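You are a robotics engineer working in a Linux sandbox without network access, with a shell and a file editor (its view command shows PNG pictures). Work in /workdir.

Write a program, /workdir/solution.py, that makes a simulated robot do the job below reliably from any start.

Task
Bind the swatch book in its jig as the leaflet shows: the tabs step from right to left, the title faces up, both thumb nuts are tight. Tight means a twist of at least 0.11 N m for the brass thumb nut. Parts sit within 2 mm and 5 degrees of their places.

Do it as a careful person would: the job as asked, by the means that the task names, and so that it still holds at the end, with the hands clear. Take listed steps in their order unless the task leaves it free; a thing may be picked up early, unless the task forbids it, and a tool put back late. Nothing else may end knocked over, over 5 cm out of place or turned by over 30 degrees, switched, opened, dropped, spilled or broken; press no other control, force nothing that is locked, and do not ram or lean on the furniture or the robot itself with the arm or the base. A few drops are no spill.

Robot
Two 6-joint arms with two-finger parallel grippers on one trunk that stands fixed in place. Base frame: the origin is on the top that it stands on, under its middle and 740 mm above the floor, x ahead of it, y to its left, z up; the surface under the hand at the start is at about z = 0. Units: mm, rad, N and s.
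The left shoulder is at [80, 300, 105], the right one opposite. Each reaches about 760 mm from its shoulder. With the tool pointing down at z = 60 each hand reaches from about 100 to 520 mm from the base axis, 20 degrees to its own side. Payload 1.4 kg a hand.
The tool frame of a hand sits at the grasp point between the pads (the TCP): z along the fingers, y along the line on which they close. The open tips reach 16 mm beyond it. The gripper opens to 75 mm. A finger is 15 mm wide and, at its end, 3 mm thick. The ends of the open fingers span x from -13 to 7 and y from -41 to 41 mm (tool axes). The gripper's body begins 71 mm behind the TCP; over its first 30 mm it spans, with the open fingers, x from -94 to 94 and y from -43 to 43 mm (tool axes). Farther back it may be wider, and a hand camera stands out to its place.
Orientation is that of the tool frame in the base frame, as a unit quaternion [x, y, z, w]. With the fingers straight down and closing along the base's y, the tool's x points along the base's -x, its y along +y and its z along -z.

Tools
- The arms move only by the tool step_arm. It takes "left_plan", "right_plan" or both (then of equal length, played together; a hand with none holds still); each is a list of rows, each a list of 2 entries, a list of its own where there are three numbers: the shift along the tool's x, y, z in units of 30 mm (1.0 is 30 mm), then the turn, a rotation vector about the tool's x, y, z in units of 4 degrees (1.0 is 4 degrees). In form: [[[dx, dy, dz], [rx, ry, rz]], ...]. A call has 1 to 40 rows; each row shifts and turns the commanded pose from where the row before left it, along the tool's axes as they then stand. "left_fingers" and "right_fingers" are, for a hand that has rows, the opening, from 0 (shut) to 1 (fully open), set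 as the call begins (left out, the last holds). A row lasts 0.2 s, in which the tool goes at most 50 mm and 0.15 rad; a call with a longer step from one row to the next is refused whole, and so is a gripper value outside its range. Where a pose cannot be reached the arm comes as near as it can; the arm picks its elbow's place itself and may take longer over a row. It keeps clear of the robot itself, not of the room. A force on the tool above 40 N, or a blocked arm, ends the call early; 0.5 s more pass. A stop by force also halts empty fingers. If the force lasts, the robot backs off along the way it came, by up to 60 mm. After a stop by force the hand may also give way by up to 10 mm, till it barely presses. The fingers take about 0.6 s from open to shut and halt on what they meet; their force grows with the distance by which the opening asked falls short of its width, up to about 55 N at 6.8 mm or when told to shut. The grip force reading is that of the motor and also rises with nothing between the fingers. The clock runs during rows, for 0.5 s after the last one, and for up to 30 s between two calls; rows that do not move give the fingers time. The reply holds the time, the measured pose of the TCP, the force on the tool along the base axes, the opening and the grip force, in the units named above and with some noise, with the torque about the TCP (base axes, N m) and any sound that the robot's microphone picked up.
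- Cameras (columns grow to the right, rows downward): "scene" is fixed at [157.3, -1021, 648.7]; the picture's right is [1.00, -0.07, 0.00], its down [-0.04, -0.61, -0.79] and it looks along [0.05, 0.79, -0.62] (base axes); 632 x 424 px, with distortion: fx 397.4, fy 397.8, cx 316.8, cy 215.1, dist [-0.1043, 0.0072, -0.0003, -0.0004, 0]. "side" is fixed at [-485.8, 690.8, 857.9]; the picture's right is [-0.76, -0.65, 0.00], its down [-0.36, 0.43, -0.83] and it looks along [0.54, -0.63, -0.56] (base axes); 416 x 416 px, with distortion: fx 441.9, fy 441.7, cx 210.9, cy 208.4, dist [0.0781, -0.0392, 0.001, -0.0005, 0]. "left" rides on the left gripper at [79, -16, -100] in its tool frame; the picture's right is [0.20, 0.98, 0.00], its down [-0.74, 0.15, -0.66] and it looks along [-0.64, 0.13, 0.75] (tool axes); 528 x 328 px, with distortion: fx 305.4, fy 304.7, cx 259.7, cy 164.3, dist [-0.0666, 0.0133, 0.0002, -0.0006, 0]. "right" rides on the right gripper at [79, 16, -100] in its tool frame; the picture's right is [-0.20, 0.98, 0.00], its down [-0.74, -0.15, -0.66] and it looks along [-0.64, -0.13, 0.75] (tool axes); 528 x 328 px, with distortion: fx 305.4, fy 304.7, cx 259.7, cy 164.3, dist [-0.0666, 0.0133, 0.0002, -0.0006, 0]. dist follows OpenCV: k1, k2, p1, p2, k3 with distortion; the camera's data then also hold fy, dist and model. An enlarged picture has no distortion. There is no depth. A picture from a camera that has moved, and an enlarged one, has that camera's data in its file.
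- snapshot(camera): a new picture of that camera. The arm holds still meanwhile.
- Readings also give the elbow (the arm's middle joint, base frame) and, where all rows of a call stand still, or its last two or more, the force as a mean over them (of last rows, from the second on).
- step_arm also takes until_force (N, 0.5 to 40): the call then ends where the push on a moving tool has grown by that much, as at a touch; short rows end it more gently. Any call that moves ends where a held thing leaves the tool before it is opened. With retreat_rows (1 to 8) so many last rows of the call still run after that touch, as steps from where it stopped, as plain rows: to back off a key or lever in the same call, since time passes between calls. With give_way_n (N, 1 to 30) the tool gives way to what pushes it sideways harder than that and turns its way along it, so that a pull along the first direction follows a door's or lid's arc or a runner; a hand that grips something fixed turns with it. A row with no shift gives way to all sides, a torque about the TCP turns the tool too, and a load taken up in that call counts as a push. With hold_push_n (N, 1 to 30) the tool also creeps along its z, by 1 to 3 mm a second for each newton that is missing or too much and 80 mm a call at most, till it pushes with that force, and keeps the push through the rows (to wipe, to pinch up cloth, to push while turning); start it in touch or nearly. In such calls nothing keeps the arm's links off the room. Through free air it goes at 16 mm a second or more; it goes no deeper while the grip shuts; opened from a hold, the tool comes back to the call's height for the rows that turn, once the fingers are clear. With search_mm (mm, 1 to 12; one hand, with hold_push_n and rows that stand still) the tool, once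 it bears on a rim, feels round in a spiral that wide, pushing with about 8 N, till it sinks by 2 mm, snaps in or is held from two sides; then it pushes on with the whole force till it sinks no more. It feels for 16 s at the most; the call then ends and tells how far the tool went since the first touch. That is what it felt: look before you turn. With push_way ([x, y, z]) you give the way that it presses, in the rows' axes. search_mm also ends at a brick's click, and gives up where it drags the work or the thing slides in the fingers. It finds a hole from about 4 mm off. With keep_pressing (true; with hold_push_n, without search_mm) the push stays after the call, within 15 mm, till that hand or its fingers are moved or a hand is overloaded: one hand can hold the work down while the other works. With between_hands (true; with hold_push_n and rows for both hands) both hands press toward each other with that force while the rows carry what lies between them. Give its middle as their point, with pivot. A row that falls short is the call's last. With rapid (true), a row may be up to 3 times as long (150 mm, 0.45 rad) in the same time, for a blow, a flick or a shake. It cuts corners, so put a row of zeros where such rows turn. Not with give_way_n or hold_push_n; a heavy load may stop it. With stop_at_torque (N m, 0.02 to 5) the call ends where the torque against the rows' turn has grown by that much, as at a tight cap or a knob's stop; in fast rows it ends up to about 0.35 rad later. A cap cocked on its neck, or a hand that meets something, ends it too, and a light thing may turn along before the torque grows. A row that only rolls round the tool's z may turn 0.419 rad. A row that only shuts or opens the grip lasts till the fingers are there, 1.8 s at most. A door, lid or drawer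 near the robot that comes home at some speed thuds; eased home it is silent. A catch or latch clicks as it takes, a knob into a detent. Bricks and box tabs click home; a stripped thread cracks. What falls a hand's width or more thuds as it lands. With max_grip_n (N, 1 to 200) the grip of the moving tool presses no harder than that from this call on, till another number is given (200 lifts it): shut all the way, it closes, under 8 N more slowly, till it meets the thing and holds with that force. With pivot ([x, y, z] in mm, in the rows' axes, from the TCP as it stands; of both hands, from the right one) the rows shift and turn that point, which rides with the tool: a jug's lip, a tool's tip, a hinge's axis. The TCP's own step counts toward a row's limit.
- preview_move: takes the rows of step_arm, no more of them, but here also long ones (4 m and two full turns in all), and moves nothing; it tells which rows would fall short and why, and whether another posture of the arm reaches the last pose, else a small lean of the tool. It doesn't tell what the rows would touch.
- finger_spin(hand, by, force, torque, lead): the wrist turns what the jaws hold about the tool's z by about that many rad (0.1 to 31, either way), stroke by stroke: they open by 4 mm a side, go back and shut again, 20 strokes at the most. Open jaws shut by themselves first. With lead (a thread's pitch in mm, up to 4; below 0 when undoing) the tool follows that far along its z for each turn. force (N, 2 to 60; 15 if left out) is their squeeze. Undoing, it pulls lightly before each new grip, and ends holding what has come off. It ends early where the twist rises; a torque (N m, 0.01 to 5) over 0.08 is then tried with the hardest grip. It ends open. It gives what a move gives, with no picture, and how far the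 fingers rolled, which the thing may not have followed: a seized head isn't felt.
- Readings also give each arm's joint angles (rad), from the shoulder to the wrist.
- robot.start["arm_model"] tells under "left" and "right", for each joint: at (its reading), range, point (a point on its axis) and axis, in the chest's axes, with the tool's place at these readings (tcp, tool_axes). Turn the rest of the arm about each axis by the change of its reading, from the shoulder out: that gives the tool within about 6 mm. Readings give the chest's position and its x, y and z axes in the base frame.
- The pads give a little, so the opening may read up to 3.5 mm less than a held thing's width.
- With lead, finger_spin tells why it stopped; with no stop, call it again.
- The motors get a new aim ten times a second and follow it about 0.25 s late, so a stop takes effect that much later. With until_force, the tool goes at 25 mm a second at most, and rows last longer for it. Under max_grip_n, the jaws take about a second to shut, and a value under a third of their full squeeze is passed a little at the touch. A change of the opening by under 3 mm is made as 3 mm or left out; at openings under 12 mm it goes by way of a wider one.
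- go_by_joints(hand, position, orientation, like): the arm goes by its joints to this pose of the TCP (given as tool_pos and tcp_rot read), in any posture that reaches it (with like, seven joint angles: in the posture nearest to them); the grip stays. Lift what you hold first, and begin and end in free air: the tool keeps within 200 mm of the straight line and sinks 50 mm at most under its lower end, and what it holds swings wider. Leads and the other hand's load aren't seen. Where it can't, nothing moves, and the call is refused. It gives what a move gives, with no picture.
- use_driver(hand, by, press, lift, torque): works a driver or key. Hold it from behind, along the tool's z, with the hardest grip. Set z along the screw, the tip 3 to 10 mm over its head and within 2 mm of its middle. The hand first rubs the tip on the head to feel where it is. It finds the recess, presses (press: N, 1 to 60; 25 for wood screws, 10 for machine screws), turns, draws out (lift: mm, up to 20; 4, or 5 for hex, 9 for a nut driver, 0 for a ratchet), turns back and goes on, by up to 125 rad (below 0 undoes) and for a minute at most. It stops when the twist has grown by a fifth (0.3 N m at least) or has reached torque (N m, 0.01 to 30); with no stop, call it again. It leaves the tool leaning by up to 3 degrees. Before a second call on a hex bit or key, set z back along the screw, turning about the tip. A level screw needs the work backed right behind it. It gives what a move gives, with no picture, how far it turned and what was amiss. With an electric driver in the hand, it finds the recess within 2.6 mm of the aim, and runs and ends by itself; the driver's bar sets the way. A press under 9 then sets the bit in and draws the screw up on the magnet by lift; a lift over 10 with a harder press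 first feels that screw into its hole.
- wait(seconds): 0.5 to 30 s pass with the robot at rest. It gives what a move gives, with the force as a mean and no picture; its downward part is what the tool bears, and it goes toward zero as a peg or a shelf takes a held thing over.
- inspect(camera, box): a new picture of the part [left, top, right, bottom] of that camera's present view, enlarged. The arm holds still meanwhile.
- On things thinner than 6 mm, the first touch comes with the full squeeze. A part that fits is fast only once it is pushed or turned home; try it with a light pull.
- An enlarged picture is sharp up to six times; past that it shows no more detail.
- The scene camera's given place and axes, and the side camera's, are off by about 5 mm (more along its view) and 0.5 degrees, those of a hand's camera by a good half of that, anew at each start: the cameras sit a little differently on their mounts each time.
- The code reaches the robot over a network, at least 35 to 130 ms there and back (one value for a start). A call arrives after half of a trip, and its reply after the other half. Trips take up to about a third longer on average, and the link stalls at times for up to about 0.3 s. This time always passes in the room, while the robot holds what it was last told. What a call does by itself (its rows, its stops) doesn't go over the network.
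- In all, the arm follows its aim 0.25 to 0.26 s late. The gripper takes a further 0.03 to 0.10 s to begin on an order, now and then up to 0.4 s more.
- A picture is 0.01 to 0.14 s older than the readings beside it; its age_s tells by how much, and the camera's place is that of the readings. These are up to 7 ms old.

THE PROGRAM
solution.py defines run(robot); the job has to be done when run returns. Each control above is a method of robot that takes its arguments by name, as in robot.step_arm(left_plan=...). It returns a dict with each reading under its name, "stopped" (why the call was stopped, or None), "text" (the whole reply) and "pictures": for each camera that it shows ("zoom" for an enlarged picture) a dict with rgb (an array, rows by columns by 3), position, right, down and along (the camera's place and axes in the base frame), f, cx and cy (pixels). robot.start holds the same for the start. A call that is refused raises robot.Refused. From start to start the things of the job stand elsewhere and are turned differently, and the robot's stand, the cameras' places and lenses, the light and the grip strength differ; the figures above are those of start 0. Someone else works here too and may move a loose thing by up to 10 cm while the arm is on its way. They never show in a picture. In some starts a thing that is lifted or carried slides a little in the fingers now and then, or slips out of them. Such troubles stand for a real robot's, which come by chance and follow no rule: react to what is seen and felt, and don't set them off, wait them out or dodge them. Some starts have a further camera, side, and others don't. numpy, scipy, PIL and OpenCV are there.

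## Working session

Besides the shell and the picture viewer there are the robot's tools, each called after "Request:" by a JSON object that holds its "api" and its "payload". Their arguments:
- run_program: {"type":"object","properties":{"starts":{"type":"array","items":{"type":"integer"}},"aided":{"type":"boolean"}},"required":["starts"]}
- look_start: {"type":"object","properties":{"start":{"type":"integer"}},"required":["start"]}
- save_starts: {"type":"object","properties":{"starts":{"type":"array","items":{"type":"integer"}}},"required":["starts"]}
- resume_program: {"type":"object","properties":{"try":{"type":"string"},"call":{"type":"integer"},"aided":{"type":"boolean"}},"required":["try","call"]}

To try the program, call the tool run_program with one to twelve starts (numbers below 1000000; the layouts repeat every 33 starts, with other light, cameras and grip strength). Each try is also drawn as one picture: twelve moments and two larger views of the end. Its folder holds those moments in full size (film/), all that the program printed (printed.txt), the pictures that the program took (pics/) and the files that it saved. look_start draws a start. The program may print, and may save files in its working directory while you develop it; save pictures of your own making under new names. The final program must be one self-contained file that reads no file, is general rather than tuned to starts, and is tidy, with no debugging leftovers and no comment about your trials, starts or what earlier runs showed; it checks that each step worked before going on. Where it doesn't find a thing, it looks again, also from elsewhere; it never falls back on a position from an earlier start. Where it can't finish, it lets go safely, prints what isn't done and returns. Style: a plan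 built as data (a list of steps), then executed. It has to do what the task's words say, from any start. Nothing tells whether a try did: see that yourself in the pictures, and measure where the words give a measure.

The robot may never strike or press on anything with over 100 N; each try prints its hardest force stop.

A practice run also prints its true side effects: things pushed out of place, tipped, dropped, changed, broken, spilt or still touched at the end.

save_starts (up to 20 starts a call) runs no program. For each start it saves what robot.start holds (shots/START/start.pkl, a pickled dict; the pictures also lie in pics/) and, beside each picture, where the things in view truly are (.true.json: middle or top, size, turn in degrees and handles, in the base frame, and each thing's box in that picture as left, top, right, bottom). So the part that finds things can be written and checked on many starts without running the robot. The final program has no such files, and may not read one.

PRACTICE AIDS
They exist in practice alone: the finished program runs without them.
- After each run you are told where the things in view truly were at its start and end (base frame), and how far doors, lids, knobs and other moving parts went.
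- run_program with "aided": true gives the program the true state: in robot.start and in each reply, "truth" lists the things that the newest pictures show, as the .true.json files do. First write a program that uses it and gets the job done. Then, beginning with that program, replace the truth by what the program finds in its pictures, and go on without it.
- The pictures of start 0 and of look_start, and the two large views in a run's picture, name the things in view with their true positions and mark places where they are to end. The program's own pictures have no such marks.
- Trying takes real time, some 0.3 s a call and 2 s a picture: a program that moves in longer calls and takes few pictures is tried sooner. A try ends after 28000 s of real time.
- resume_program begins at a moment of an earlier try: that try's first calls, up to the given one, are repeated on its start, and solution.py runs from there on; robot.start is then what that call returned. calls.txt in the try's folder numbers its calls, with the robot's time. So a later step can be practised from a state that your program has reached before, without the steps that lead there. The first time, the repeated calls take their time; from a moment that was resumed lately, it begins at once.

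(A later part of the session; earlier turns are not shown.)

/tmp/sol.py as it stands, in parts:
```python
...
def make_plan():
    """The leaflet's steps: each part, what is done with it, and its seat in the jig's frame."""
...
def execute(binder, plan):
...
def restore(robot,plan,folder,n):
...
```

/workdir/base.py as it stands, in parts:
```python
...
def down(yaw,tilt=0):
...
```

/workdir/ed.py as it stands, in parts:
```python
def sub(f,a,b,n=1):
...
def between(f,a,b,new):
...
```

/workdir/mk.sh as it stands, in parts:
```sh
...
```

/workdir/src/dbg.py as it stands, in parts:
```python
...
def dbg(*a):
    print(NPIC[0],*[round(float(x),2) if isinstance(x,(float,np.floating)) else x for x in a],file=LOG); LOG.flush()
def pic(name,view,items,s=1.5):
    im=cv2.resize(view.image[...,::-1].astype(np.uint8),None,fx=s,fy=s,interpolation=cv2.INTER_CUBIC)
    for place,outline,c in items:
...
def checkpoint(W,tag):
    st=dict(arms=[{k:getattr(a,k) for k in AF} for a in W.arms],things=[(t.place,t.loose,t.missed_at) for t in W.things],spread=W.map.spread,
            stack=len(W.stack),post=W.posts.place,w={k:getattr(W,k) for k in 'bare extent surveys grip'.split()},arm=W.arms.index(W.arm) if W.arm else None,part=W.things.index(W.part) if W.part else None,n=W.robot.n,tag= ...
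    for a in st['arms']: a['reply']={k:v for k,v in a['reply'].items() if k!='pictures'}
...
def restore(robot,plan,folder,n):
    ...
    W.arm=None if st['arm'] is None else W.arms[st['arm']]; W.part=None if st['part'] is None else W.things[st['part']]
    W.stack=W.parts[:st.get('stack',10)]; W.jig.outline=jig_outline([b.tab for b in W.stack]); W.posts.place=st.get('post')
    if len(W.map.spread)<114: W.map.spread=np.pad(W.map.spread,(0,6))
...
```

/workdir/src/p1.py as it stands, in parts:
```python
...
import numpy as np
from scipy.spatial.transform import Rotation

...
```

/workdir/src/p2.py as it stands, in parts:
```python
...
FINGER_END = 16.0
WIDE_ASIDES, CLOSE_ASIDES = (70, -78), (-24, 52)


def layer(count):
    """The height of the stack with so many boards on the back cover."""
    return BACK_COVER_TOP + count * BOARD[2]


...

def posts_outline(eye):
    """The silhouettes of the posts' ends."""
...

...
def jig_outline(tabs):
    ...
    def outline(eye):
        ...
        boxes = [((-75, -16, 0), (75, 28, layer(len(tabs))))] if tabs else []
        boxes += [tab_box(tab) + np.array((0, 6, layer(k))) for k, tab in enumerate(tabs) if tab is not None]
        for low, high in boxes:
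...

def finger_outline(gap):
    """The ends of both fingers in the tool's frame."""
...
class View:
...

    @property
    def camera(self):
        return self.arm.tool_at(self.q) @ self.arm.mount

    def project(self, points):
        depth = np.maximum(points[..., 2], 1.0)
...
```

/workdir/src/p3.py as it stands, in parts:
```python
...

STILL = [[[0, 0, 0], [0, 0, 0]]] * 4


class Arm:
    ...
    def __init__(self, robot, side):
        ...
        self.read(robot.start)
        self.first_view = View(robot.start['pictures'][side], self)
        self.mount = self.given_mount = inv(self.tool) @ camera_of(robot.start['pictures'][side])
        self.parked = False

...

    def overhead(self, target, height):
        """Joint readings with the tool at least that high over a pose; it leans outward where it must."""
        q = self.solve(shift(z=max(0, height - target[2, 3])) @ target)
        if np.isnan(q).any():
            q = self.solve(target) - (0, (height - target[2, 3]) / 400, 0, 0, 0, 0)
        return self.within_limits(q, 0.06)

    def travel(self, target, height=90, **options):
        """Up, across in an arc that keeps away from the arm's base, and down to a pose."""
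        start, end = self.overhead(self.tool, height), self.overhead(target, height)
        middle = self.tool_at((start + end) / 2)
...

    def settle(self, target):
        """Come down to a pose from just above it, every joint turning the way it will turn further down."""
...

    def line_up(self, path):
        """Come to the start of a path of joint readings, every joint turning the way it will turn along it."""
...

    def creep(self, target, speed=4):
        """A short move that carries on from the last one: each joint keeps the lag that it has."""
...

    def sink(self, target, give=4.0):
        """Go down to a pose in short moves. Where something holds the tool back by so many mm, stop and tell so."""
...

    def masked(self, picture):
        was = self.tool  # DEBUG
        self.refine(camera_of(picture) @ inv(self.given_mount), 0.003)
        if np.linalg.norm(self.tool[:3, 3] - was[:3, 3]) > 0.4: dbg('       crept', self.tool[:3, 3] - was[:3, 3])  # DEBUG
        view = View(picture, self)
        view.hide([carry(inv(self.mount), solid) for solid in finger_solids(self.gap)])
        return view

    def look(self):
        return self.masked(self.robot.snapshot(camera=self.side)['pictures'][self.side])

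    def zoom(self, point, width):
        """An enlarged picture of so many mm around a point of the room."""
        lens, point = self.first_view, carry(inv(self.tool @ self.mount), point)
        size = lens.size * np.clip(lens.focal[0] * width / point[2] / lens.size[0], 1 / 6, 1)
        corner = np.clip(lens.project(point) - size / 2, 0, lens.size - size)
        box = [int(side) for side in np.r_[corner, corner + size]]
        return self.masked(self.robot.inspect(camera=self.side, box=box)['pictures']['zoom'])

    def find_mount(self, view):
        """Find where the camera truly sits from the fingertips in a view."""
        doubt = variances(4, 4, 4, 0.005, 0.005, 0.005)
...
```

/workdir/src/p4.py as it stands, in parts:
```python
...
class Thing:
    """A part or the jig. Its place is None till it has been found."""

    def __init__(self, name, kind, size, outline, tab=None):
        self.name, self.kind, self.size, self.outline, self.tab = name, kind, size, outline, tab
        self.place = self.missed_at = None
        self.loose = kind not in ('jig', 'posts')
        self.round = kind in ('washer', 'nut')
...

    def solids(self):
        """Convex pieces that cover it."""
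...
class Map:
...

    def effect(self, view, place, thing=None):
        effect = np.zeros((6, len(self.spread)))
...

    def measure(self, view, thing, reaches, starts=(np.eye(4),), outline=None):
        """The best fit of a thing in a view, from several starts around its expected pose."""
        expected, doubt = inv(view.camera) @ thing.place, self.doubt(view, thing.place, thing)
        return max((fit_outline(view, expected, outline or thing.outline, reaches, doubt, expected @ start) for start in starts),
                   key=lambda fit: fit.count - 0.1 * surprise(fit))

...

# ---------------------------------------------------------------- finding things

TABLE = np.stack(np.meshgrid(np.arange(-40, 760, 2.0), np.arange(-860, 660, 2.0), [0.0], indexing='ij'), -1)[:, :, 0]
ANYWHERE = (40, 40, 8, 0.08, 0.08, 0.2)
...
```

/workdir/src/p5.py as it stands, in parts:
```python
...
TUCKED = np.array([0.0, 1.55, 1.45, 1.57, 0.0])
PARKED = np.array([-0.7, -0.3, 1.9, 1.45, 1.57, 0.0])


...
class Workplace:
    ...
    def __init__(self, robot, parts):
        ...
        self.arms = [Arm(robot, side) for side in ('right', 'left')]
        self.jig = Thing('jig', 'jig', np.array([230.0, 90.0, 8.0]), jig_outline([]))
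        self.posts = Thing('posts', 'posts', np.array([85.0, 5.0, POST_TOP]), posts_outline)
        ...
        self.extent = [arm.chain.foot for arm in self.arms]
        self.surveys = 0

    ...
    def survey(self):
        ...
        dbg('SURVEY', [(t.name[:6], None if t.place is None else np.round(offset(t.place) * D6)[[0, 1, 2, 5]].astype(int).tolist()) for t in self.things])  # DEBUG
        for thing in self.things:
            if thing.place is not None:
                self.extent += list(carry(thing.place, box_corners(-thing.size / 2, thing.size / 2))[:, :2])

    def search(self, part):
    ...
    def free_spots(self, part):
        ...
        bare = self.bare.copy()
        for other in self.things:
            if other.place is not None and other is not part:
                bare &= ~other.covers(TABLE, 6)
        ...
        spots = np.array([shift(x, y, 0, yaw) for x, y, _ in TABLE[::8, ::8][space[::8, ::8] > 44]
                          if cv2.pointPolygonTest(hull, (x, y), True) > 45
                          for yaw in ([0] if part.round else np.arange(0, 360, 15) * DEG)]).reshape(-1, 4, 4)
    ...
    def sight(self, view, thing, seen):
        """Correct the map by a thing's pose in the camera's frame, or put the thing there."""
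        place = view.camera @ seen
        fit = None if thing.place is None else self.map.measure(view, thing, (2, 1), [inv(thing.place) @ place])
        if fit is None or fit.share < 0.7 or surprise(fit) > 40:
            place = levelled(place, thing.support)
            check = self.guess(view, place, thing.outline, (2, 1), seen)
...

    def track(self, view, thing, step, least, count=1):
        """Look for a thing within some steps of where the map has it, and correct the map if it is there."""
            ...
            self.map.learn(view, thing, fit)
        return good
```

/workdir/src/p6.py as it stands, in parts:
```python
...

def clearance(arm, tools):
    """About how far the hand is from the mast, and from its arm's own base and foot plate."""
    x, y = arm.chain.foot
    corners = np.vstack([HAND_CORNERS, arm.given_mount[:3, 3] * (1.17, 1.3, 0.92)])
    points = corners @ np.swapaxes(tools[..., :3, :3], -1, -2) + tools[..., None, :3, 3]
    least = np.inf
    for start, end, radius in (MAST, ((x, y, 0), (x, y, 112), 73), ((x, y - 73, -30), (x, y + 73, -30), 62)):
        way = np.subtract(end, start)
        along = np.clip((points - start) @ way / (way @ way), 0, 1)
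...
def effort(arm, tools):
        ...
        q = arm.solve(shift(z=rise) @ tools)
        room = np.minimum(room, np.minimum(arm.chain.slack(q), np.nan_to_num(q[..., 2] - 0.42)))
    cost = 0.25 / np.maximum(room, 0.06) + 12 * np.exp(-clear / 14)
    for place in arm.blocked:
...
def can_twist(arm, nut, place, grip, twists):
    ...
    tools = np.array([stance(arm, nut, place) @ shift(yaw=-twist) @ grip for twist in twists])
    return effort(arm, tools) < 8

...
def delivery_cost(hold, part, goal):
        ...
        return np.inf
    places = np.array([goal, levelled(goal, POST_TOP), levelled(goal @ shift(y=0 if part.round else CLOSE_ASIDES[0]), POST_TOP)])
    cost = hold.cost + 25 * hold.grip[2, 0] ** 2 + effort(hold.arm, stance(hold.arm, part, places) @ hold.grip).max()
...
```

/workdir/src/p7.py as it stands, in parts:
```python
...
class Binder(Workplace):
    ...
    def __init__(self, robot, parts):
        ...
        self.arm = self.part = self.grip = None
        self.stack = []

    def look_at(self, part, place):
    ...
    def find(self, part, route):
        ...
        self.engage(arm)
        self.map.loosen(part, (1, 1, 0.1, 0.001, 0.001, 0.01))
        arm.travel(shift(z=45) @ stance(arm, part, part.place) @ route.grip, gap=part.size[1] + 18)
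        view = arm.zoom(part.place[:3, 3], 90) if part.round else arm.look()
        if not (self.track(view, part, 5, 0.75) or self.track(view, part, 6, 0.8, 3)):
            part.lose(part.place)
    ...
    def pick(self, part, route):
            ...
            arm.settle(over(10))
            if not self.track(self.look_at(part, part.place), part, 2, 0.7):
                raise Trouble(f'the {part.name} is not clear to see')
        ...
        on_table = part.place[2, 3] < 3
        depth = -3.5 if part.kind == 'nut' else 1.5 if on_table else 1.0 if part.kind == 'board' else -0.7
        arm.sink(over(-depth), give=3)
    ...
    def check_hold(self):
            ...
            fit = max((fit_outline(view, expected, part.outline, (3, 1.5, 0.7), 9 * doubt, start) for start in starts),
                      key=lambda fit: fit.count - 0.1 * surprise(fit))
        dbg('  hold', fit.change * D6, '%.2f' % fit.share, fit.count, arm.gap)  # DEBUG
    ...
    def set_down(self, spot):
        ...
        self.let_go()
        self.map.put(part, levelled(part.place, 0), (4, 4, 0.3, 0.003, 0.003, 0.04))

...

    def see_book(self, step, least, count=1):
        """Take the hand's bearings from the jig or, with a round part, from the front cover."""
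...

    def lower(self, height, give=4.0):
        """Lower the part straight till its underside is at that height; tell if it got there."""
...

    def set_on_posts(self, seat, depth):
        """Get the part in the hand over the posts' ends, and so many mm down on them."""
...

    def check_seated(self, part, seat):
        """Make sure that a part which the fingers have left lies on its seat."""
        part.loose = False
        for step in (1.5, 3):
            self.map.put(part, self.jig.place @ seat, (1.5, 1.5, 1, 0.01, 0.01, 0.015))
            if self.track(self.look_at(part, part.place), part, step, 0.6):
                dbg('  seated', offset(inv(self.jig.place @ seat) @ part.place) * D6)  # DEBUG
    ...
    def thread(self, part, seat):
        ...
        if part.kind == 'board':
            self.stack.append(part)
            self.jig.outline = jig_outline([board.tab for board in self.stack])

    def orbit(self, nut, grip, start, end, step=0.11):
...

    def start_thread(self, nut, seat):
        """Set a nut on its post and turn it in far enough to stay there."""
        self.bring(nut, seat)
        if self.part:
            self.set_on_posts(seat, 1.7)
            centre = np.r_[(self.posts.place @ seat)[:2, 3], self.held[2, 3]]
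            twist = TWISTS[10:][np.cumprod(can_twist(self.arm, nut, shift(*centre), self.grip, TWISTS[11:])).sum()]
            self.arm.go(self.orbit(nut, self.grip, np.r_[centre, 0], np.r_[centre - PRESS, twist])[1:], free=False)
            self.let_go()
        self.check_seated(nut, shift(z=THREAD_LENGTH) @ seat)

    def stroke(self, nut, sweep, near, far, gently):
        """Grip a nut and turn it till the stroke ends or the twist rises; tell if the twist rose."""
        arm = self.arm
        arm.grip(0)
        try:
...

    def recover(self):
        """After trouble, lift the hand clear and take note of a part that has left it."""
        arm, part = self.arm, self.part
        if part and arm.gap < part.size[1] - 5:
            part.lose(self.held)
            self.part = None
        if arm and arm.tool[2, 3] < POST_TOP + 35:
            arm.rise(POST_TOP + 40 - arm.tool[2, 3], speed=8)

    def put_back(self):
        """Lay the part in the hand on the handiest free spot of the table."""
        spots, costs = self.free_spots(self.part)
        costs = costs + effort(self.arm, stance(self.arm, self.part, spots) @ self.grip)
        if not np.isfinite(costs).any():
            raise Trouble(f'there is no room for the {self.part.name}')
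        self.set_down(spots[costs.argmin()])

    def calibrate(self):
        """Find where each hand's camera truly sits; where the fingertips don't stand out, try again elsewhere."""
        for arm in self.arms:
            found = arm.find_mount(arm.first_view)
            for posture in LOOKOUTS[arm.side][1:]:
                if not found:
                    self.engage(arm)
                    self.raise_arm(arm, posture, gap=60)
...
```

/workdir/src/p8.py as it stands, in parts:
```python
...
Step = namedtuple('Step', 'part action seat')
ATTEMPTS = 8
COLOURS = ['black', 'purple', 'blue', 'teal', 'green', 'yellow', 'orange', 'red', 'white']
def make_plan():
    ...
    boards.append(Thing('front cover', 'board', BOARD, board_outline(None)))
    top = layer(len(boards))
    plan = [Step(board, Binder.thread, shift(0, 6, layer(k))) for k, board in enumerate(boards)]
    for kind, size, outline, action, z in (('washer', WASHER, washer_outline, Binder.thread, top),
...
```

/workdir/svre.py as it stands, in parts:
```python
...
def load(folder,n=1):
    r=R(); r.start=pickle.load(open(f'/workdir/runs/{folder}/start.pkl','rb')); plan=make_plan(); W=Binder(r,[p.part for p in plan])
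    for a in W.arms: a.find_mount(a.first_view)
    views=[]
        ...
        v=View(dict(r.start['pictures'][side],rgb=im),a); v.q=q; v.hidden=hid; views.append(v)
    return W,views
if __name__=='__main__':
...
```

View /workdir/v/m.png

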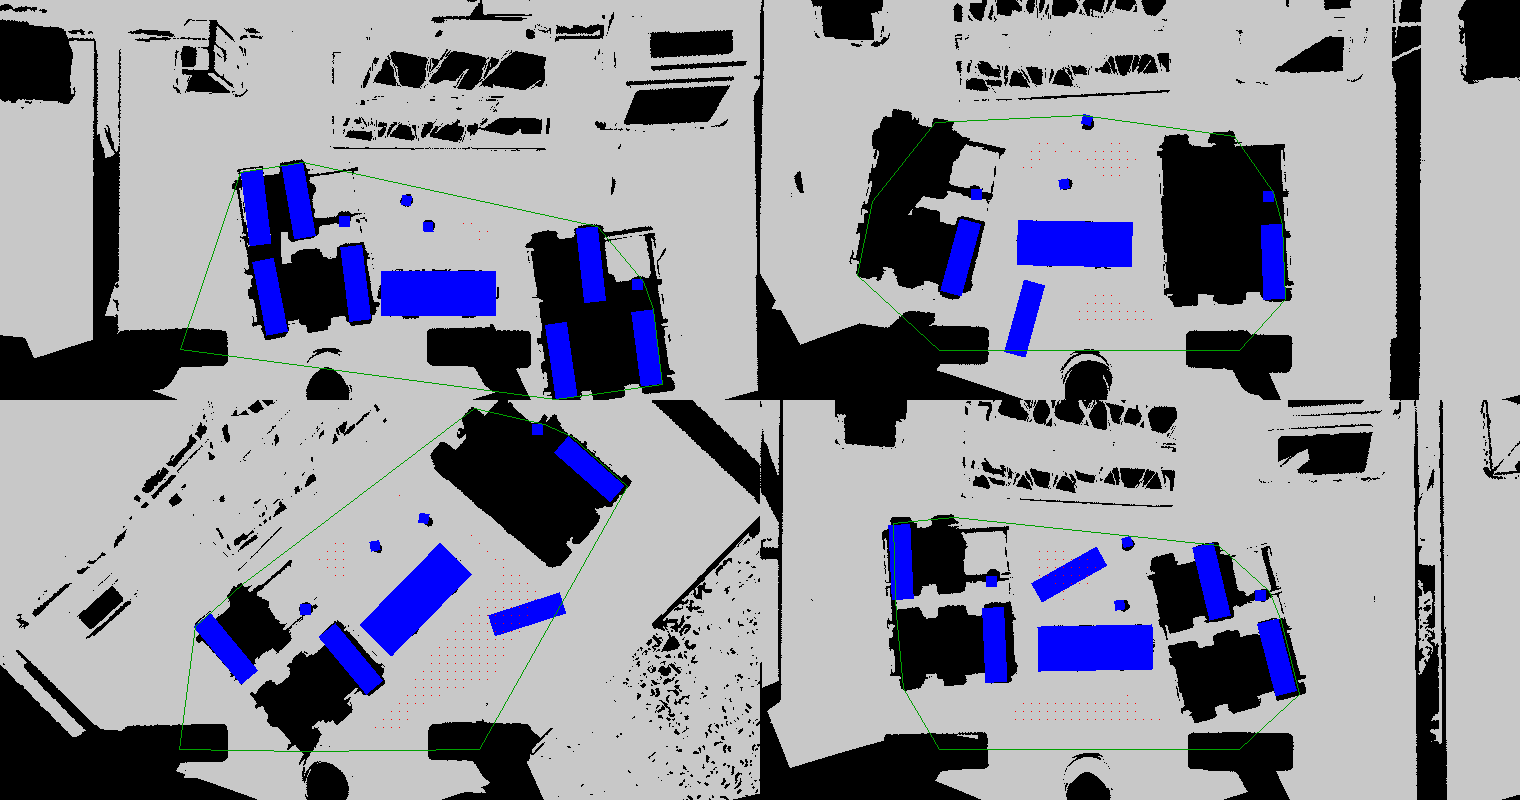

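```bash
cd /workdir && rm -rf src_bak3 && cp -r src src_bak3 && cat ed.py && cat > /tmp/e.py <<'E'
import sys; sys.path.insert(0,'/workdir')
from ed import *
sub('p1.py',"from scipy.spatial","from scipy.optimize import nnls\nfrom scipy.spatial")
# shapes
sub('p2.py',"WIDE_ASIDES, CLOSE_ASIDES = (70, -78), (-24, 52)\n","")
sub('p2.py','''def layer(count):
    """The height of the stack with so many boards on the back cover."""
    return BACK_COVER_TOP + count * BOARD[2]
''','''def layer(count):
    """The seat, in the jig's frame, of a board that has so many others between it and the back cover."""
    return shift(0, POSTS[0, 1] - HOLES[0, 1], BACK_COVER_TOP + count * BOARD[2])
''')
between('p2.py','def posts_outline','def finger_outline','''def posts_outline(eye, low=45.0):
    """The silhouettes of the posts from that height up."""
    edges = []
    for foot in POSTS * (1, 1, 0):
        away = foot - eye
        flank = 2.5 * unit(np.cross((0, 0, 1), away))
        edges += [arc(foot + (0, 0, 49.6), 2.5, 16, np.arctan2(away[1], away[0]), 3)]
        edges += [line(foot + side + (0, 0, low), foot + side + (0, 0, 49.4), int(19.5 - low / 4)) for side in (flank, -flank)]
    return np.vstack(edges)


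def back_cover_outline(eye):
    return np.vstack([rim((-75, -28, 8), (75, 28, BACK_COVER_TOP), eye, 4), posts_outline(eye, 12)])


def jig_outline(eye):
    """The jig's base and corner blocks, and the posts."""
    edges = [rim((-95, -45, 8), (95, 45, 8), eye, 5), posts_outline(eye, 12)]
    for end in (-1, 1):
        block = rim((75.5, -24, 10.6), (87.6, 24, 10.6), eye, 3)
        edges.append(block[block[:, 0] > 75.6] * (end, 1, 1, end, 1, 1))
        block = rim((40, 28.5, 10.6), (70, 40.5, 10.6), eye, 3)
        edges += [block[block[:, 1] > 28.6] * (end, side, 1, end, side, 1) for side in (-1, 1)]
    edges = np.vstack(edges)
    return edges[edges[:, 2] < 49]


def raised(outline, seat):
    """A board's outline in the jig's frame."""
    return lambda eye: outline(eye - seat[:3, 3]) + np.r_[seat[:3, 3], 0, 0, 0]


''')
# arm
between('p3.py','    def overhead','    def travel','''    def overhead(self, target, height):
        """Joint readings with the tool at least that high over a pose; it leans outward where it must."""
        lift = max(0, height - target[2, 3])
        for short in np.arange(0, lift + 60, 10):
            q = self.solve(shift(z=lift - short) @ target) - (0, short / 450, 0, 0, 0, 0)
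            if q[2] > STRAIGHT_ELBOW:
                break
        return self.within_limits(q, 0.06)

''')
sub('p3.py',"STILL = [[[0, 0, 0], [0, 0, 0]]] * 4\n","STILL = [[[0, 0, 0], [0, 0, 0]]] * 4\nSTRAIGHT_ELBOW = 0.42\n")
between('p3.py','    def settle','    def line_up','''    def settle(self, target, via=()):
        """Come down to a pose from just above it, every joint turning the way it will turn further down."""
        goal = self.solve(target)
        above = self.solve(shift(z=6) @ target)
        way = np.where([0, 1, 1, 1, 0, 0], np.sign(goal - above), 1)
        self.go([*via, above - way * (0.012, 0.006, 0.006, 0.012, 0.012, 0.012), goal], speed=6)

''')
between('p3.py','    def creep','    def sink','''    def carry_on(self, changes, speed):
        """Turn the joints on from their last command, so that each keeps its lag and the tool its pressure."""
        if self.command is None:
            self.synchronise()
        self.play(self.command + np.atleast_2d(changes), speed)

    def creep(self, target):
        """Get as near to a pose close by as is possible with no joint turning back."""
        weights = np.repeat([1, 150], 3)
        miss = np.r_[target[:3, 3] - self.tool[:3, 3], turn_vector(target[:3, :3] @ self.tool[:3, :3].T)]
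        jacobian = self.chain.motion(self.q + self.errors[:6])[1]
        self.carry_on(self.way * nnls(weights[:, None] * jacobian * self.way, weights * miss)[0], 4)

''')
sub('p3.py','''        self.first_view = View(robot.start['pictures'][side], self)
        self.mount = self.given_mount = inv(self.tool) @ camera_of(robot.start['pictures'][side])
''','''        self.first_picture = robot.start['pictures'][side]
        self.mount = self.given_mount = inv(self.tool) @ camera_of(self.first_picture)
''')
between('p3.py','    def masked','    def find_mount','''    def masked(self, picture):
        view = View(picture, self)
        view.hide([carry(inv(self.mount), solid) for solid in finger_solids(self.gap)])
        return view

    def view_of(self, picture):
        self.refine(camera_of(picture) @ inv(self.given_mount), 0.003)
        return self.masked(picture)

    def look(self):
        return self.view_of(self.robot.snapshot(camera=self.side)['pictures'][self.side])

    def zoom(self, point, width):
        """An enlarged picture of so many mm around a point of the room."""
        lens, point = View(self.first_picture, self), carry(inv(self.tool @ self.mount), point)
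        size = lens.size * np.clip(lens.focal[0] * width / point[2] / lens.size[0], 1 / 6, 1)
        corner = np.clip(lens.project(point) - size / 2, 0, lens.size - size)
        box = [int(side) for side in np.r_[corner, corner + size]]
        return self.view_of(self.robot.inspect(camera=self.side, box=box)['pictures']['zoom'])

''')
sub('p7.py',"arm.find_mount(arm.first_view)","arm.find_mount(View(arm.first_picture, arm))")
# map
sub('p4.py',"self.loose = kind not in ('jig', 'posts')","self.loose = kind != 'fixture'")
sub('p4.py','''    def __init__(self, name, kind, size, outline, tab=None):
        self.name, self.kind, self.size, self.outline, self.tab = name, kind, size, outline, tab''','''    def __init__(self, name, kind, size, outline=None, tab=None):
        self.name, self.kind, self.size, self.outline, self.tab = name, kind, np.array(size, float), outline, tab''')
sub('p4.py','"""A part or the jig. Its','"""A part or a fixture. Its')
sub('p4.py','''    def solids(self):''','''    @property
    def corners(self):
        return carry(self.place, box_corners(-self.size / 2, self.size / 2))[:, :2].astype(np.float32)

    def solids(self):''')
sub('p4.py','''    def effect(self, view''','''    def tie(self, thing, other, sigmas):
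        """Take a thing to share the frame of another, give or take so much."""
        self.put(thing, other.place, sigmas)
        copy = np.eye(len(self.spread))
        copy[self.slots[thing], self.slots[other]] = np.eye(6)
        self.spread = copy @ self.spread @ copy.T

    def effect(self, view''')
sub('p4.py',"starts=(np.eye(4),), outline=None):","starts):")
sub('p4.py',"outline or thing.outline, reaches, doubt, expected @ start) for start in starts),\n                   key=lambda fit: fit.count - 0.1 * surprise(fit))","thing.outline, reaches, doubt, expected @ start) for start in starts), key=merit)")
sub('p4.py','''

# ---------------------------------------------------------------- finding things''','''

def merit(fit):
    return fit.count - 0.1 * min(surprise(fit), 100)


# ---------------------------------------------------------------- finding things''')
sub('p7.py',"key=lambda fit: fit.count - 0.1 * surprise(fit))","key=merit)",2)
# workplace
between('p5.py',"        self.jig = Thing(","        self.surveys = 0",'''        self.jig = Thing('jig', 'fixture', (230, 90, 8), jig_outline)
        self.top = Thing('top of the stack', 'fixture', BOARD, back_cover_outline)
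        self.posts = Thing('posts', 'fixture', BOARD, posts_outline)
        self.things = [self.jig] + parts
        self.map = Map(self.arms, self.things + [self.posts, self.top])
        self.rests = []
        self.bare = np.zeros(TABLE.shape[:2], bool)
        self.extent = [arm.chain.foot for arm in self.arms]
''')
sub('p5.py','''        for thing in self.things:
            if thing.place is not None:
                self.extent += list(carry(thing.place, box_corners(-thing.size / 2, thing.size / 2))[:, :2])
''','''        if self.jig.place is not None and not self.rests:
            self.outline_rests()
        self.extent += [corner for thing in self.things + self.rests if thing.place is not None for corner in thing.corners]

    def outline_rests(self):
        """The slats hardly stand out from the table, so a rest is taken to be the oblong around the parts on it."""
        lying = [part for part in self.parts if part.support and part.place is not None]
        for side in (-1, 1):
            group = [part.corners for part in lying if side * (inv(self.jig.place) @ part.place)[0, 3] > 0]
            if group:
                centre, size, angle = cv2.minAreaRect(np.vstack(group))
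                self.rests.append(Thing('rest', 'fixture', (size[0] + 30, size[1] + 30, SLAT_TOP)))
                self.rests[-1].place = shift(*centre, 0, angle * DEG)
''')
sub('p5.py',"for other in self.things:\n            if other.place","for other in self.things + self.rests:\n            if other.place")
sub('p5.py',"cv2.pointPolygonTest(hull, (x, y), True) > 45","cv2.pointPolygonTest(hull, (x, y), True) > 40")
sub('p5.py','''        place = view.camera @ seen
        fit = None''','''        place = view.camera @ seen
        if min(np.linalg.norm(place[:2, 3] - arm.chain.foot) for arm in self.arms) > REACH:
            return False
        fit = None''')
sub('p5.py',"PARKED = np.array([-0.7, -0.3, 1.9, 1.45, 1.57, 0.0])\n","PARKED = np.array([-0.8, 0.0, 1.65, 1.45, 1.57, 0.0])\nREACH = 700\n")
between('p5.py','    def track','        return good\n','''    def track(self, view, thing, reach, least):
        """Look for a thing ever farther from where the map has it, up to so many mm; if it is there, correct the map."""
        fits = []
        for step, count in ((1.5, 1), (2.5, 2), (4, 3), (6, 3)):
            fits.append(self.map.measure(view, thing, (step, max(step / 2, 1), 0.8), around(step, count)))
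            if fits[-1].share > 0.9 and fits[-1].count > 15 or step * (count + 1) >= reach:
                break
        fit = max(fits, key=merit)
        good = fit.share > least and fit.count > 15
        dbg('  track', thing.name, fit.change * D6, '%.2f' % fit.share, fit.count, 's%.0f' % surprise(fit), 'sd', np.sqrt(np.diag(fit.prior))[:3], np.sqrt(np.diag(fit.spread))[:3], len(fits), good and surprise(fit) < 40)  # DEBUG
        pic(thing.name, view, [(fit.place, thing.outline, G_ if good else R_)], keep=not thing.loose and (inv(view.camera) @ thing.place, fit))  # DEBUG
        if good and surprise(fit) > 40:
            return thing.loose and fit.share > 0.85 and self.sight(view, thing, fit.place)
        if good:
            self.map.learn(view, thing, fit)
''')
# planner
between('p6.py','def clearance','    least = np.inf','''def clearance(arm, tools):
    """About how far the hand is from the mast, from its arm's own base, from the other arm and from their foot plates."""
    x, y = arm.chain.foot
    bodies = [MAST, ((x, y, 0), (x, y, 112), 73), ((x, -y, 0), (x, -y, 400), 100)]
    bodies += [((x, side - 73, -30), (x, side + 73, -30), 62) for side in (y, -y)]
    corners = np.vstack([HAND_CORNERS, arm.given_mount[:3, 3] * (1.17, 1.3, 0.92)])
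    points = corners @ np.swapaxes(tools[..., :3, :3], -1, -2) + tools[..., None, :3, 3]
''')
sub('p6.py',"in (MAST, ((x, y, 0), (x, y, 112), 73), ((x, y - 73, -30), (x, y + 73, -30), 62)):","in bodies:")
sub('p6.py',"q[..., 2] - 0.42","q[..., 2] - STRAIGHT_ELBOW")
sub('p6.py',"cost = 0.25 / np.maximum(room, 0.06) + 12 * np.exp(-clear / 14)","cost = 0.4 / np.maximum(room, 0.06) + 12 * np.exp(-clear / 16)")
sub('p6.py',"return effort(arm, tools) < 8","return effort(arm, tools) < 9")
sub('p6.py',"0 if part.round else CLOSE_ASIDES[0]","0 if part.round else -24")
# binder
sub('p7.py',"        self.stack = []\n","")
sub('p7.py',"self.map.loosen(part, (1, 1, 0.1, 0.001, 0.001, 0.01))","self.map.loosen(part, (2, 2, 3, 0.001, 0.001, 0.01))")
sub('p7.py',"if not (self.track(view, part, 5, 0.75) or self.track(view, part, 6, 0.8, 3)):","if not self.track(view, part, 24, 0.75):")
sub('p7.py',"part.place), part, 2, 0.7):","part.place), part, 16, 0.7):")
sub('p7.py',"1.5 if on_table else 1.0 if part.kind == 'board' else -0.7","2.5 if on_table else 1.8 if part.kind == 'board' else -0.7")
between('p7.py','    def see_book','    def lower','''    def see_top(self, reach):
        """See how the part sits in the fingers, and take the hand's bearings from the top of the stack."""
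        view = self.check_hold()
        return self.track(self.without_part(self.arm.look()) if self.part.round else view, self.top, reach, 0.7)

    def see_post(self, post):
        return self.track(self.without_part(self.arm.zoom(carry(self.posts.place, post), 62)), self.posts, 3, 0.75)

    def lookout(self, book, seat, height, points, margin):
        """The handiest pose of the tool, that high over the posts, that shows points of the book so many mm clear of the hand."""
        arm = self.arm
        view = self.without_part(arm.masked(arm.first_picture))
        view.hidden[:20] = 255
        room = cv2.distanceTransform(np.pad(view.hidden == 0, 1).astype(np.uint8), cv2.DIST_L2, 5)[1:-1, 1:-1]
        steps = np.array([(x, y) for x in range(-48, 49, 8) for y in range(-100, 101, 4)])
        tools = self.seat_pose(book @ seat, POST_TOP + height) + np.zeros((len(steps), 4, 4))
        tools[:, :2, 3] += steps @ book[:2, :2].T
        cameras = tools @ arm.mount
        seen = (carry(book, points) - cameras[:, None, :3, 3]) @ cameras[:, :3, :3]
        clear = view.sample(view.project(seen), room) * seen[..., 2] / view.focal[0]
        costs = effort(arm, tools) + np.linalg.norm(steps, axis=1) / 15 + 25 * np.maximum(0, 1 - clear / margin).mean(1)
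        dbg('  lookout', steps[costs.argmin()], clear[costs.argmin()], costs.min())  # DEBUG
        if np.isinf(costs.min()):
            raise Trouble(f'the {arm.side} arm cannot hold the {self.part.name} over the posts')
        return tools[costs.argmin()]

    def approach(self, seat):
        """Bring the part to the book and find its posts from well above; with a board, once more from close beside them."""
        arm = self.arm
        posts = [post for post in POSTS if abs(post[0] - seat[0, 3]) < self.part.size[0] / 2]
        whole = [(x, y, z) for x, y, top in posts for z in (top, seat[2, 3])]
        arm.travel(self.lookout(self.jig.place, seat, 26, whole, 16), height=100)
        self.map.tie(self.top, self.jig, (1, 1, 0.1, 0.002, 0.002, 0.012))
        if not self.see_top(16):
            self.map.loosen(arm, [0.008] * 6 + [3, 3, 3])
            if not self.see_top(24):
                raise Trouble('the book is not clear to see')
        self.map.tie(self.posts, self.top, (0.6, 0.6, 0.1, 0.001, 0.001, 0.012))
        if not self.part.round:
            arm.settle(self.lookout(self.posts.place, seat, 22, whole, 12))
            self.see_top(7)
        if not any([self.see_post(post) for post in posts]):
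            raise Trouble('the posts are not clear to see')
        if not self.part.round:
            near = max(posts, key=lambda post: post[0] * self.grip[0, 0])
            target = self.lookout(self.posts.place, seat, 5, [near], 7)
            arm.settle(target, via=[arm.overhead(target, arm.tool[2, 3])])
            self.see_post(near)

    def align(self, seat):
        """Hold the part just over the posts, in line with them."""
        def miss():
            return np.linalg.norm(self.misalignment(seat), axis=1).max()

        for allowed in np.geomspace(0.6, 1.6, 16):
            self.arm.settle(self.seat_pose(self.posts.place @ seat, POST_TOP + 3))
            dbg('  settle', self.misalignment(seat).ravel(), self.held[2, 3])  # DEBUG
            if miss() < allowed + 0.2:
                self.see_over_posts()
                dbg('  seen', self.misalignment(seat).ravel(), self.held[2, 3])  # DEBUG
                if miss() < allowed:
                    return
        raise Trouble(f'the {self.part.name} does not come in line with the posts')

    def see_over_posts(self):
        """See where the part is while it is over its posts. A board hides the book then, so only its hold is seen."""
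        if self.part.round:
            self.see_top(7)
        else:
            self.check_hold()

''')
between('p7.py','    def set_on_posts','    def check_seated','''    def has_entered(self, seat, depth, lean):
        """Whether the posts are so many mm into the part in the hand, and it leans by no more than that."""
        self.see_over_posts()
        dbg('  on posts', self.misalignment(seat).ravel(), self.held[2, 3], lean_of(self.held) / DEG, self.arm.reply[self.arm.side + '_ft_force'])  # DEBUG
        return self.held[2, 3] < POST_TOP - depth and lean_of(self.held) < lean

    def set_on_posts(self, seat, depth):
        """Get the part in the hand over the posts' ends, and so many mm down on them."""
        for count, bias in enumerate((0, 0, 1.3, -1.3)):
            self.approach(seat)
            self.align(seat @ shift(x=0 if self.part.round else bias))
            self.lower(POST_TOP - 7)
            if self.has_entered(seat, depth, (3 + count) * DEG):
                return
            self.arm.rise(14, speed=6)
        raise Trouble(f'the {self.part.name} does not go on the posts')

''')
sub('p7.py',"for step in (1.5, 3):\n            self.map.put(part","for reach in (7, 16):\n            self.map.put(part")
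sub('p7.py',"part, step, 0.6):","part, reach, 0.6):")
sub('p7.py','''            self.stack.append(part)
            self.jig.outline = jig_outline([board.tab for board in self.stack])
''','''            self.top.outline = raised(part.outline, seat)
''')
between('p7.py','    def start_thread','        self.check_seated(nut, shift(z=THREAD','''    def start_thread(self, nut, seat):
        """Set a nut on its post and, pressing lightly, turn it first back and then in, far enough to stay there."""
        self.bring(nut, seat)
        if self.part:
            self.set_on_posts(seat, 1.2)
            centre = self.held[:3, 3]
            free = can_twist(self.arm, nut, shift(*centre), self.grip, TWISTS)
            middle = len(TWISTS) // 2
            back, forth = (TWISTS[middle + way * np.cumprod(free[middle + way::way]).sum()] for way in (-1, 1))
            tools = [shift(*centre, -twist) @ shift(*-centre) @ self.arm.tool for twist in np.r_[0:back:12j, back:forth:24j]]
            self.arm.carry_on(self.arm.solve(np.array(tools)) - self.arm.solve(tools[0]), 45)
            if not self.has_entered(seat, 1.2, 6 * DEG):
                raise Trouble(f'the {nut.name} has not taken the thread')
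            self.let_go()
''')
between('p7.py','    def recover','    def calibrate','''    def recover(self):
        """After trouble, take note of a part that has left the hand, lift the hand clear and swing it away from the mast."""
        arm, part = self.arm, self.part
        if part and arm.gap < part.size[1] - 5:
            part.lose(self.held)
            self.part = None
        if arm and not arm.parked:
            try:
                arm.rise(max(0, POST_TOP + 45 - arm.tool[2, 3]), speed=8)
            finally:
                arm.go([arm.overhead(arm.tool, POST_TOP + 45) * (0.85, 1, 1, 1, 1, 1)], free=False)

    def put_back(self):
        """Lay the part in the hand on the handiest free spot of the table, or a board where it came from."""
        part = self.part
        spots, costs = self.free_spots(part)
        if not part.round and lean_of(part.place) < DEG and part.place[2, 3] < SLAT_TOP + 2:
            spots, costs = np.r_[spots, [part.place]], np.r_[costs, 3]
        costs = costs + effort(self.arm, stance(self.arm, part, spots) @ self.grip)
        if not np.isfinite(costs).any():
            raise Trouble(f'there is no room for the {part.name}')
        self.set_down(spots[costs.argmin()])

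''')
sub('p7.py',"levelled(part.place, 0), (4, 4","levelled(part.place, spot[2, 3]), (4, 4")
sub('p8.py',"top = layer(len(boards))\n","top = layer(len(boards))[2, 3]\n")
sub('p8.py',"shift(0, 6, layer(k))","layer(k)")
sub('p8.py',"ATTEMPTS = 8","ATTEMPTS = 10")
# debug
sub('dbg.py',"def pic(name,view,items,s=1.5):\n","""def pic(name,view,items,s=1.5,keep=None):
    if keep: pickle.dump(dict(png=cv2.imencode('.png',np.dstack([view.image.astype(np.uint8),view.hidden]))[1],focal=view.focal,centre=view.centre,lens=view.lens,expected=keep[0],fit=tuple(keep[1]),name=name),open('k%03d.pkl'%NPIC[0],'wb'))
""")
sub('dbg.py',"stack=len(W.stack),post=W.posts.place,","top=W.top.place,post=W.posts.place,rests=[(t.size,t.place) for t in W.rests],")
between('dbg.py',"    W.stack=W.parts","    return W","""    k=sum(not t.loose for t in W.parts[:10]); W.posts.place=st.get('post'); W.top.place=st.get('top')
    if k: W.top.outline=raised(W.parts[k-1].outline,layer(k-1))
    W.map.spread=np.pad(W.map.spread,(0,120-len(W.map.spread)))
    for size,place in st.get('rests',[]): W.rests.append(Thing('rest','fixture',size)); W.rests[-1].place=place
    if not W.rests and W.jig.place is not None: W.outline_rests()
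""")
E
python3 /tmp/e.py && sh mk.sh e0.py && sed -i 's/a.find_mount(a.first_view)/a.find_mount(View(a.first_picture,a))/' svre.py && python3 plantest.py 0 4 9 20 27 31; grep -E "CK (first nut|orange|black|blue)" runs/034_start{33,53,44}/log.txt | awk -F: '!s[$1 substr($2,index($2,"CK"),9)]++'; cat src/e22.py
```

```text
def sub(f,a,b,n=1):
    f='/workdir/src/'+f
    s=open(f).read(); assert s.count(a)==n,(f,a,s.count(a)); open(f,'w').write(s.replace(a,b))
def between(f,a,b,new):
    f='/workdir/src/'+f
    s=open(f).read(); assert s.count(a)==1,(f,a,s.count(a)); i=s.index(a); j=s.index(b,i+1) if b else len(s); open(f,'w').write(s[:i]+new+s[j:])
0 -220 bla:R pur:R blu:R tea:R-25t-8 gre:R25 yel:LR ora:R-13 red:R whi:R fro:LR fir:Rt8 sec:R fir:Rt16 sec:Rt8 18s
4 -220 bla:R pur:R blu:R tea:R gre:R25 yel:LR ora:R-13t8 red:R-13 whi:R fro:Rt-16 fir:R sec:Rt8 fir:Rt8 sec:R 14s
9 -70 bla:R pur:R25t16 blu:Rt8R-13 tea:Lt8 gre:R-25 yel:LR ora:R-13R red:Lt8 whi:Rt8R fro:Lt8 fir:Lt8 sec:R fir:R sec:R 16s
20 -181 bla:Rt-8 pur:R blu:Rt24 tea:R25t8 gre:R25 yel:Rt-8c20 ora:R60t16rR red:R whi:R-25t-16rR fro:R25t16 fir:R sec:Rt43R fir:R sec:Rt8 12s
27 30 bla:R-13 pur:L-13L blu:Rt8L tea:L gre:R25 yel:LL-13 ora:R-13R red:L-13 whi:R-13R fro:L fir:L sec:R fir:Lt24 sec:Rt24 16s
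31 -220 bla:R-13t-8c19 pur:R-13t-8c20 blu:R-13t-8c21 tea:Rt8R-13t-8c21 gre:R-25t-8c4 yel:Rc17 ora:Rc17 red:R-13t-8 whi:Rc17 fro:R25t16R-13t-8 fir:R sec:R fir:Rc16 sec:Rt-16[-1.3 1.3 t-16] 12s
runs/034_start33/log.txt:0 CK black board call 0 t 0.0
runs/034_start33/log.txt:22 CK blue board call 120 t 250.8
runs/034_start33/log.txt:63 CK orange board call 277 t 552.8
runs/034_start33/log.txt:121 CK first nut call 480 t 926.5
runs/034_start53/log.txt:0 CK black board call 0 t 0.0
runs/034_start53/log.txt:26 CK blue board call 122 t 268.4
runs/034_start53/log.txt:102 CK orange board call 339 t 655.5
runs/034_start44/log.txt:0 CK black board call 0 t 0.0
runs/034_start44/log.txt:20 CK blue board call 134 t 289.3
runs/034_start44/log.txt:69 CK orange board call 311 t 626.0
runs/034_start44/log.txt:164 CK first nut call 642 t 1292.0
def run(robot):
    robot = Counted(robot); pickle.dump(robot.start, open('start.pkl', 'wb'))
    plan = make_plan()
    binder = Binder(robot, [step.part for step in plan])
    binder.calibrate()
    execute(binder, plan[:2])
```

```bash
cd /workdir && cat > src/e23.py <<'E'
def run(robot):
    def when(c): return max(a['reply']['time_s'] for a in pickle.load(open('/workdir/runs/%s/ck_%s.pkl'%(c[0],c[1]),'rb'))['arms'])
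    c=min((l.split() for l in open('/workdir/resume.txt')),key=lambda c:abs(when(c)-robot.start['time_s']))
    plan=make_plan(); W=restore(robot,plan,c[0],int(c[1]))
    k=sum(not t.loose for t in W.parts)
    execute(W,plan[k:k+int(c[2])])
E
cat > resume.txt <<'E'
034_start33 480 2
034_start53 339 4
034_start44 311 1
E
sh mk.sh e23.py
```

```text
(no output)
```

Request:
{"api": "resume_program", "payload": {"try": "034_start53", "call": 339}}

```text
start 53: the program ran to its end; ended at 976 s after 169 calls; force stops 0; side effects: none; picture: runs/035_start53/film.png
truly, at the start (base frame, mm): black swatch board middle [527.0, -463.0, 14.0], turned -129.0 degrees; purple swatch board middle [165.0, 20.0, 14.0], turned -139.0 degrees; blue swatch board middle [591.0, -278.0, 14.0], turned 50.0 degrees; teal swatch board middle [308.0, 129.0, 14.0], turned 42.0 degrees; green swatch board middle [463.0, -406.0, 14.0], turned -131.0 degrees; yellow swatch board middle [108.0, 84.0, 14.0], turned -137.0 degrees; orange swatch board middle [655.0, -335.0, 14.0], turned 47.0 degrees; red swatch board middle [229.0, -54.0, 14.0], turned 39.0 degrees; white swatch board middle [601.0, -527.0, 14.0], turned 48.0 degrees; brown front cover middle [248.0, 198.0, 14.0], turned 39.0 degrees; silver washer middle [323.0, 36.0, 14.0], turned -49.0 degrees; silver washer middle [683.0, -426.0, 14.0], turned -41.0 degrees; brass thumb nut middle [443.0, -98.0, 6.0], turned -34.0 degrees; brass thumb nut middle [495.0, -199.0, 6.0], turned -99.0 degrees; binding post carton middle [339.0, 453.0, 30.0], turned -48.0 degrees; slatted rest middle [236.0, 74.0, 6.0], turned -49.0 degrees
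truly, at the end (base frame, mm): black swatch board middle [342.0, -182.0, 12.0], turned -45.0 degrees; purple swatch board middle [343.0, -182.0, 15.0], turned -45.0 degrees; blue swatch board middle [343.0, -182.0, 18.0], turned -45.0 degrees; teal swatch board middle [343.0, -181.0, 21.0], turned -45.0 degrees; green swatch board middle [343.0, -182.0, 24.0], turned -45.0 degrees; yellow swatch board middle [344.0, -181.0, 27.0], turned -45.0 degrees; orange swatch board middle [344.0, -181.0, 30.0], turned -45.0 degrees; red swatch board middle [342.0, -181.0, 33.0], turned -45.0 degrees; white swatch board middle [343.0, -181.0, 36.0], turned -45.0 degrees; brown front cover middle [347.0, -177.0, 39.0], turned -45.0 degrees; silver washer middle [323.0, 36.0, 14.0], turned -49.0 degrees; silver washer middle [683.0, -425.0, 14.0], turned -41.0 degrees; brass thumb nut middle [443.0, -98.0, 6.0], turned -34.0 degrees; brass thumb nut middle [495.0, -199.0, 6.0], turned -99.0 degrees; binding post carton middle [339.0, 453.0, 30.0], turned -48.0 degrees; spare type carton middle [88.0, 697.0, 25.0], turned -49.0 degrees
white board, attempt 1: the right arm was stopped: stopped in row 3 (right hand): the held thing left the tool; the commanded pose is now the measured one
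The book is bound.
```

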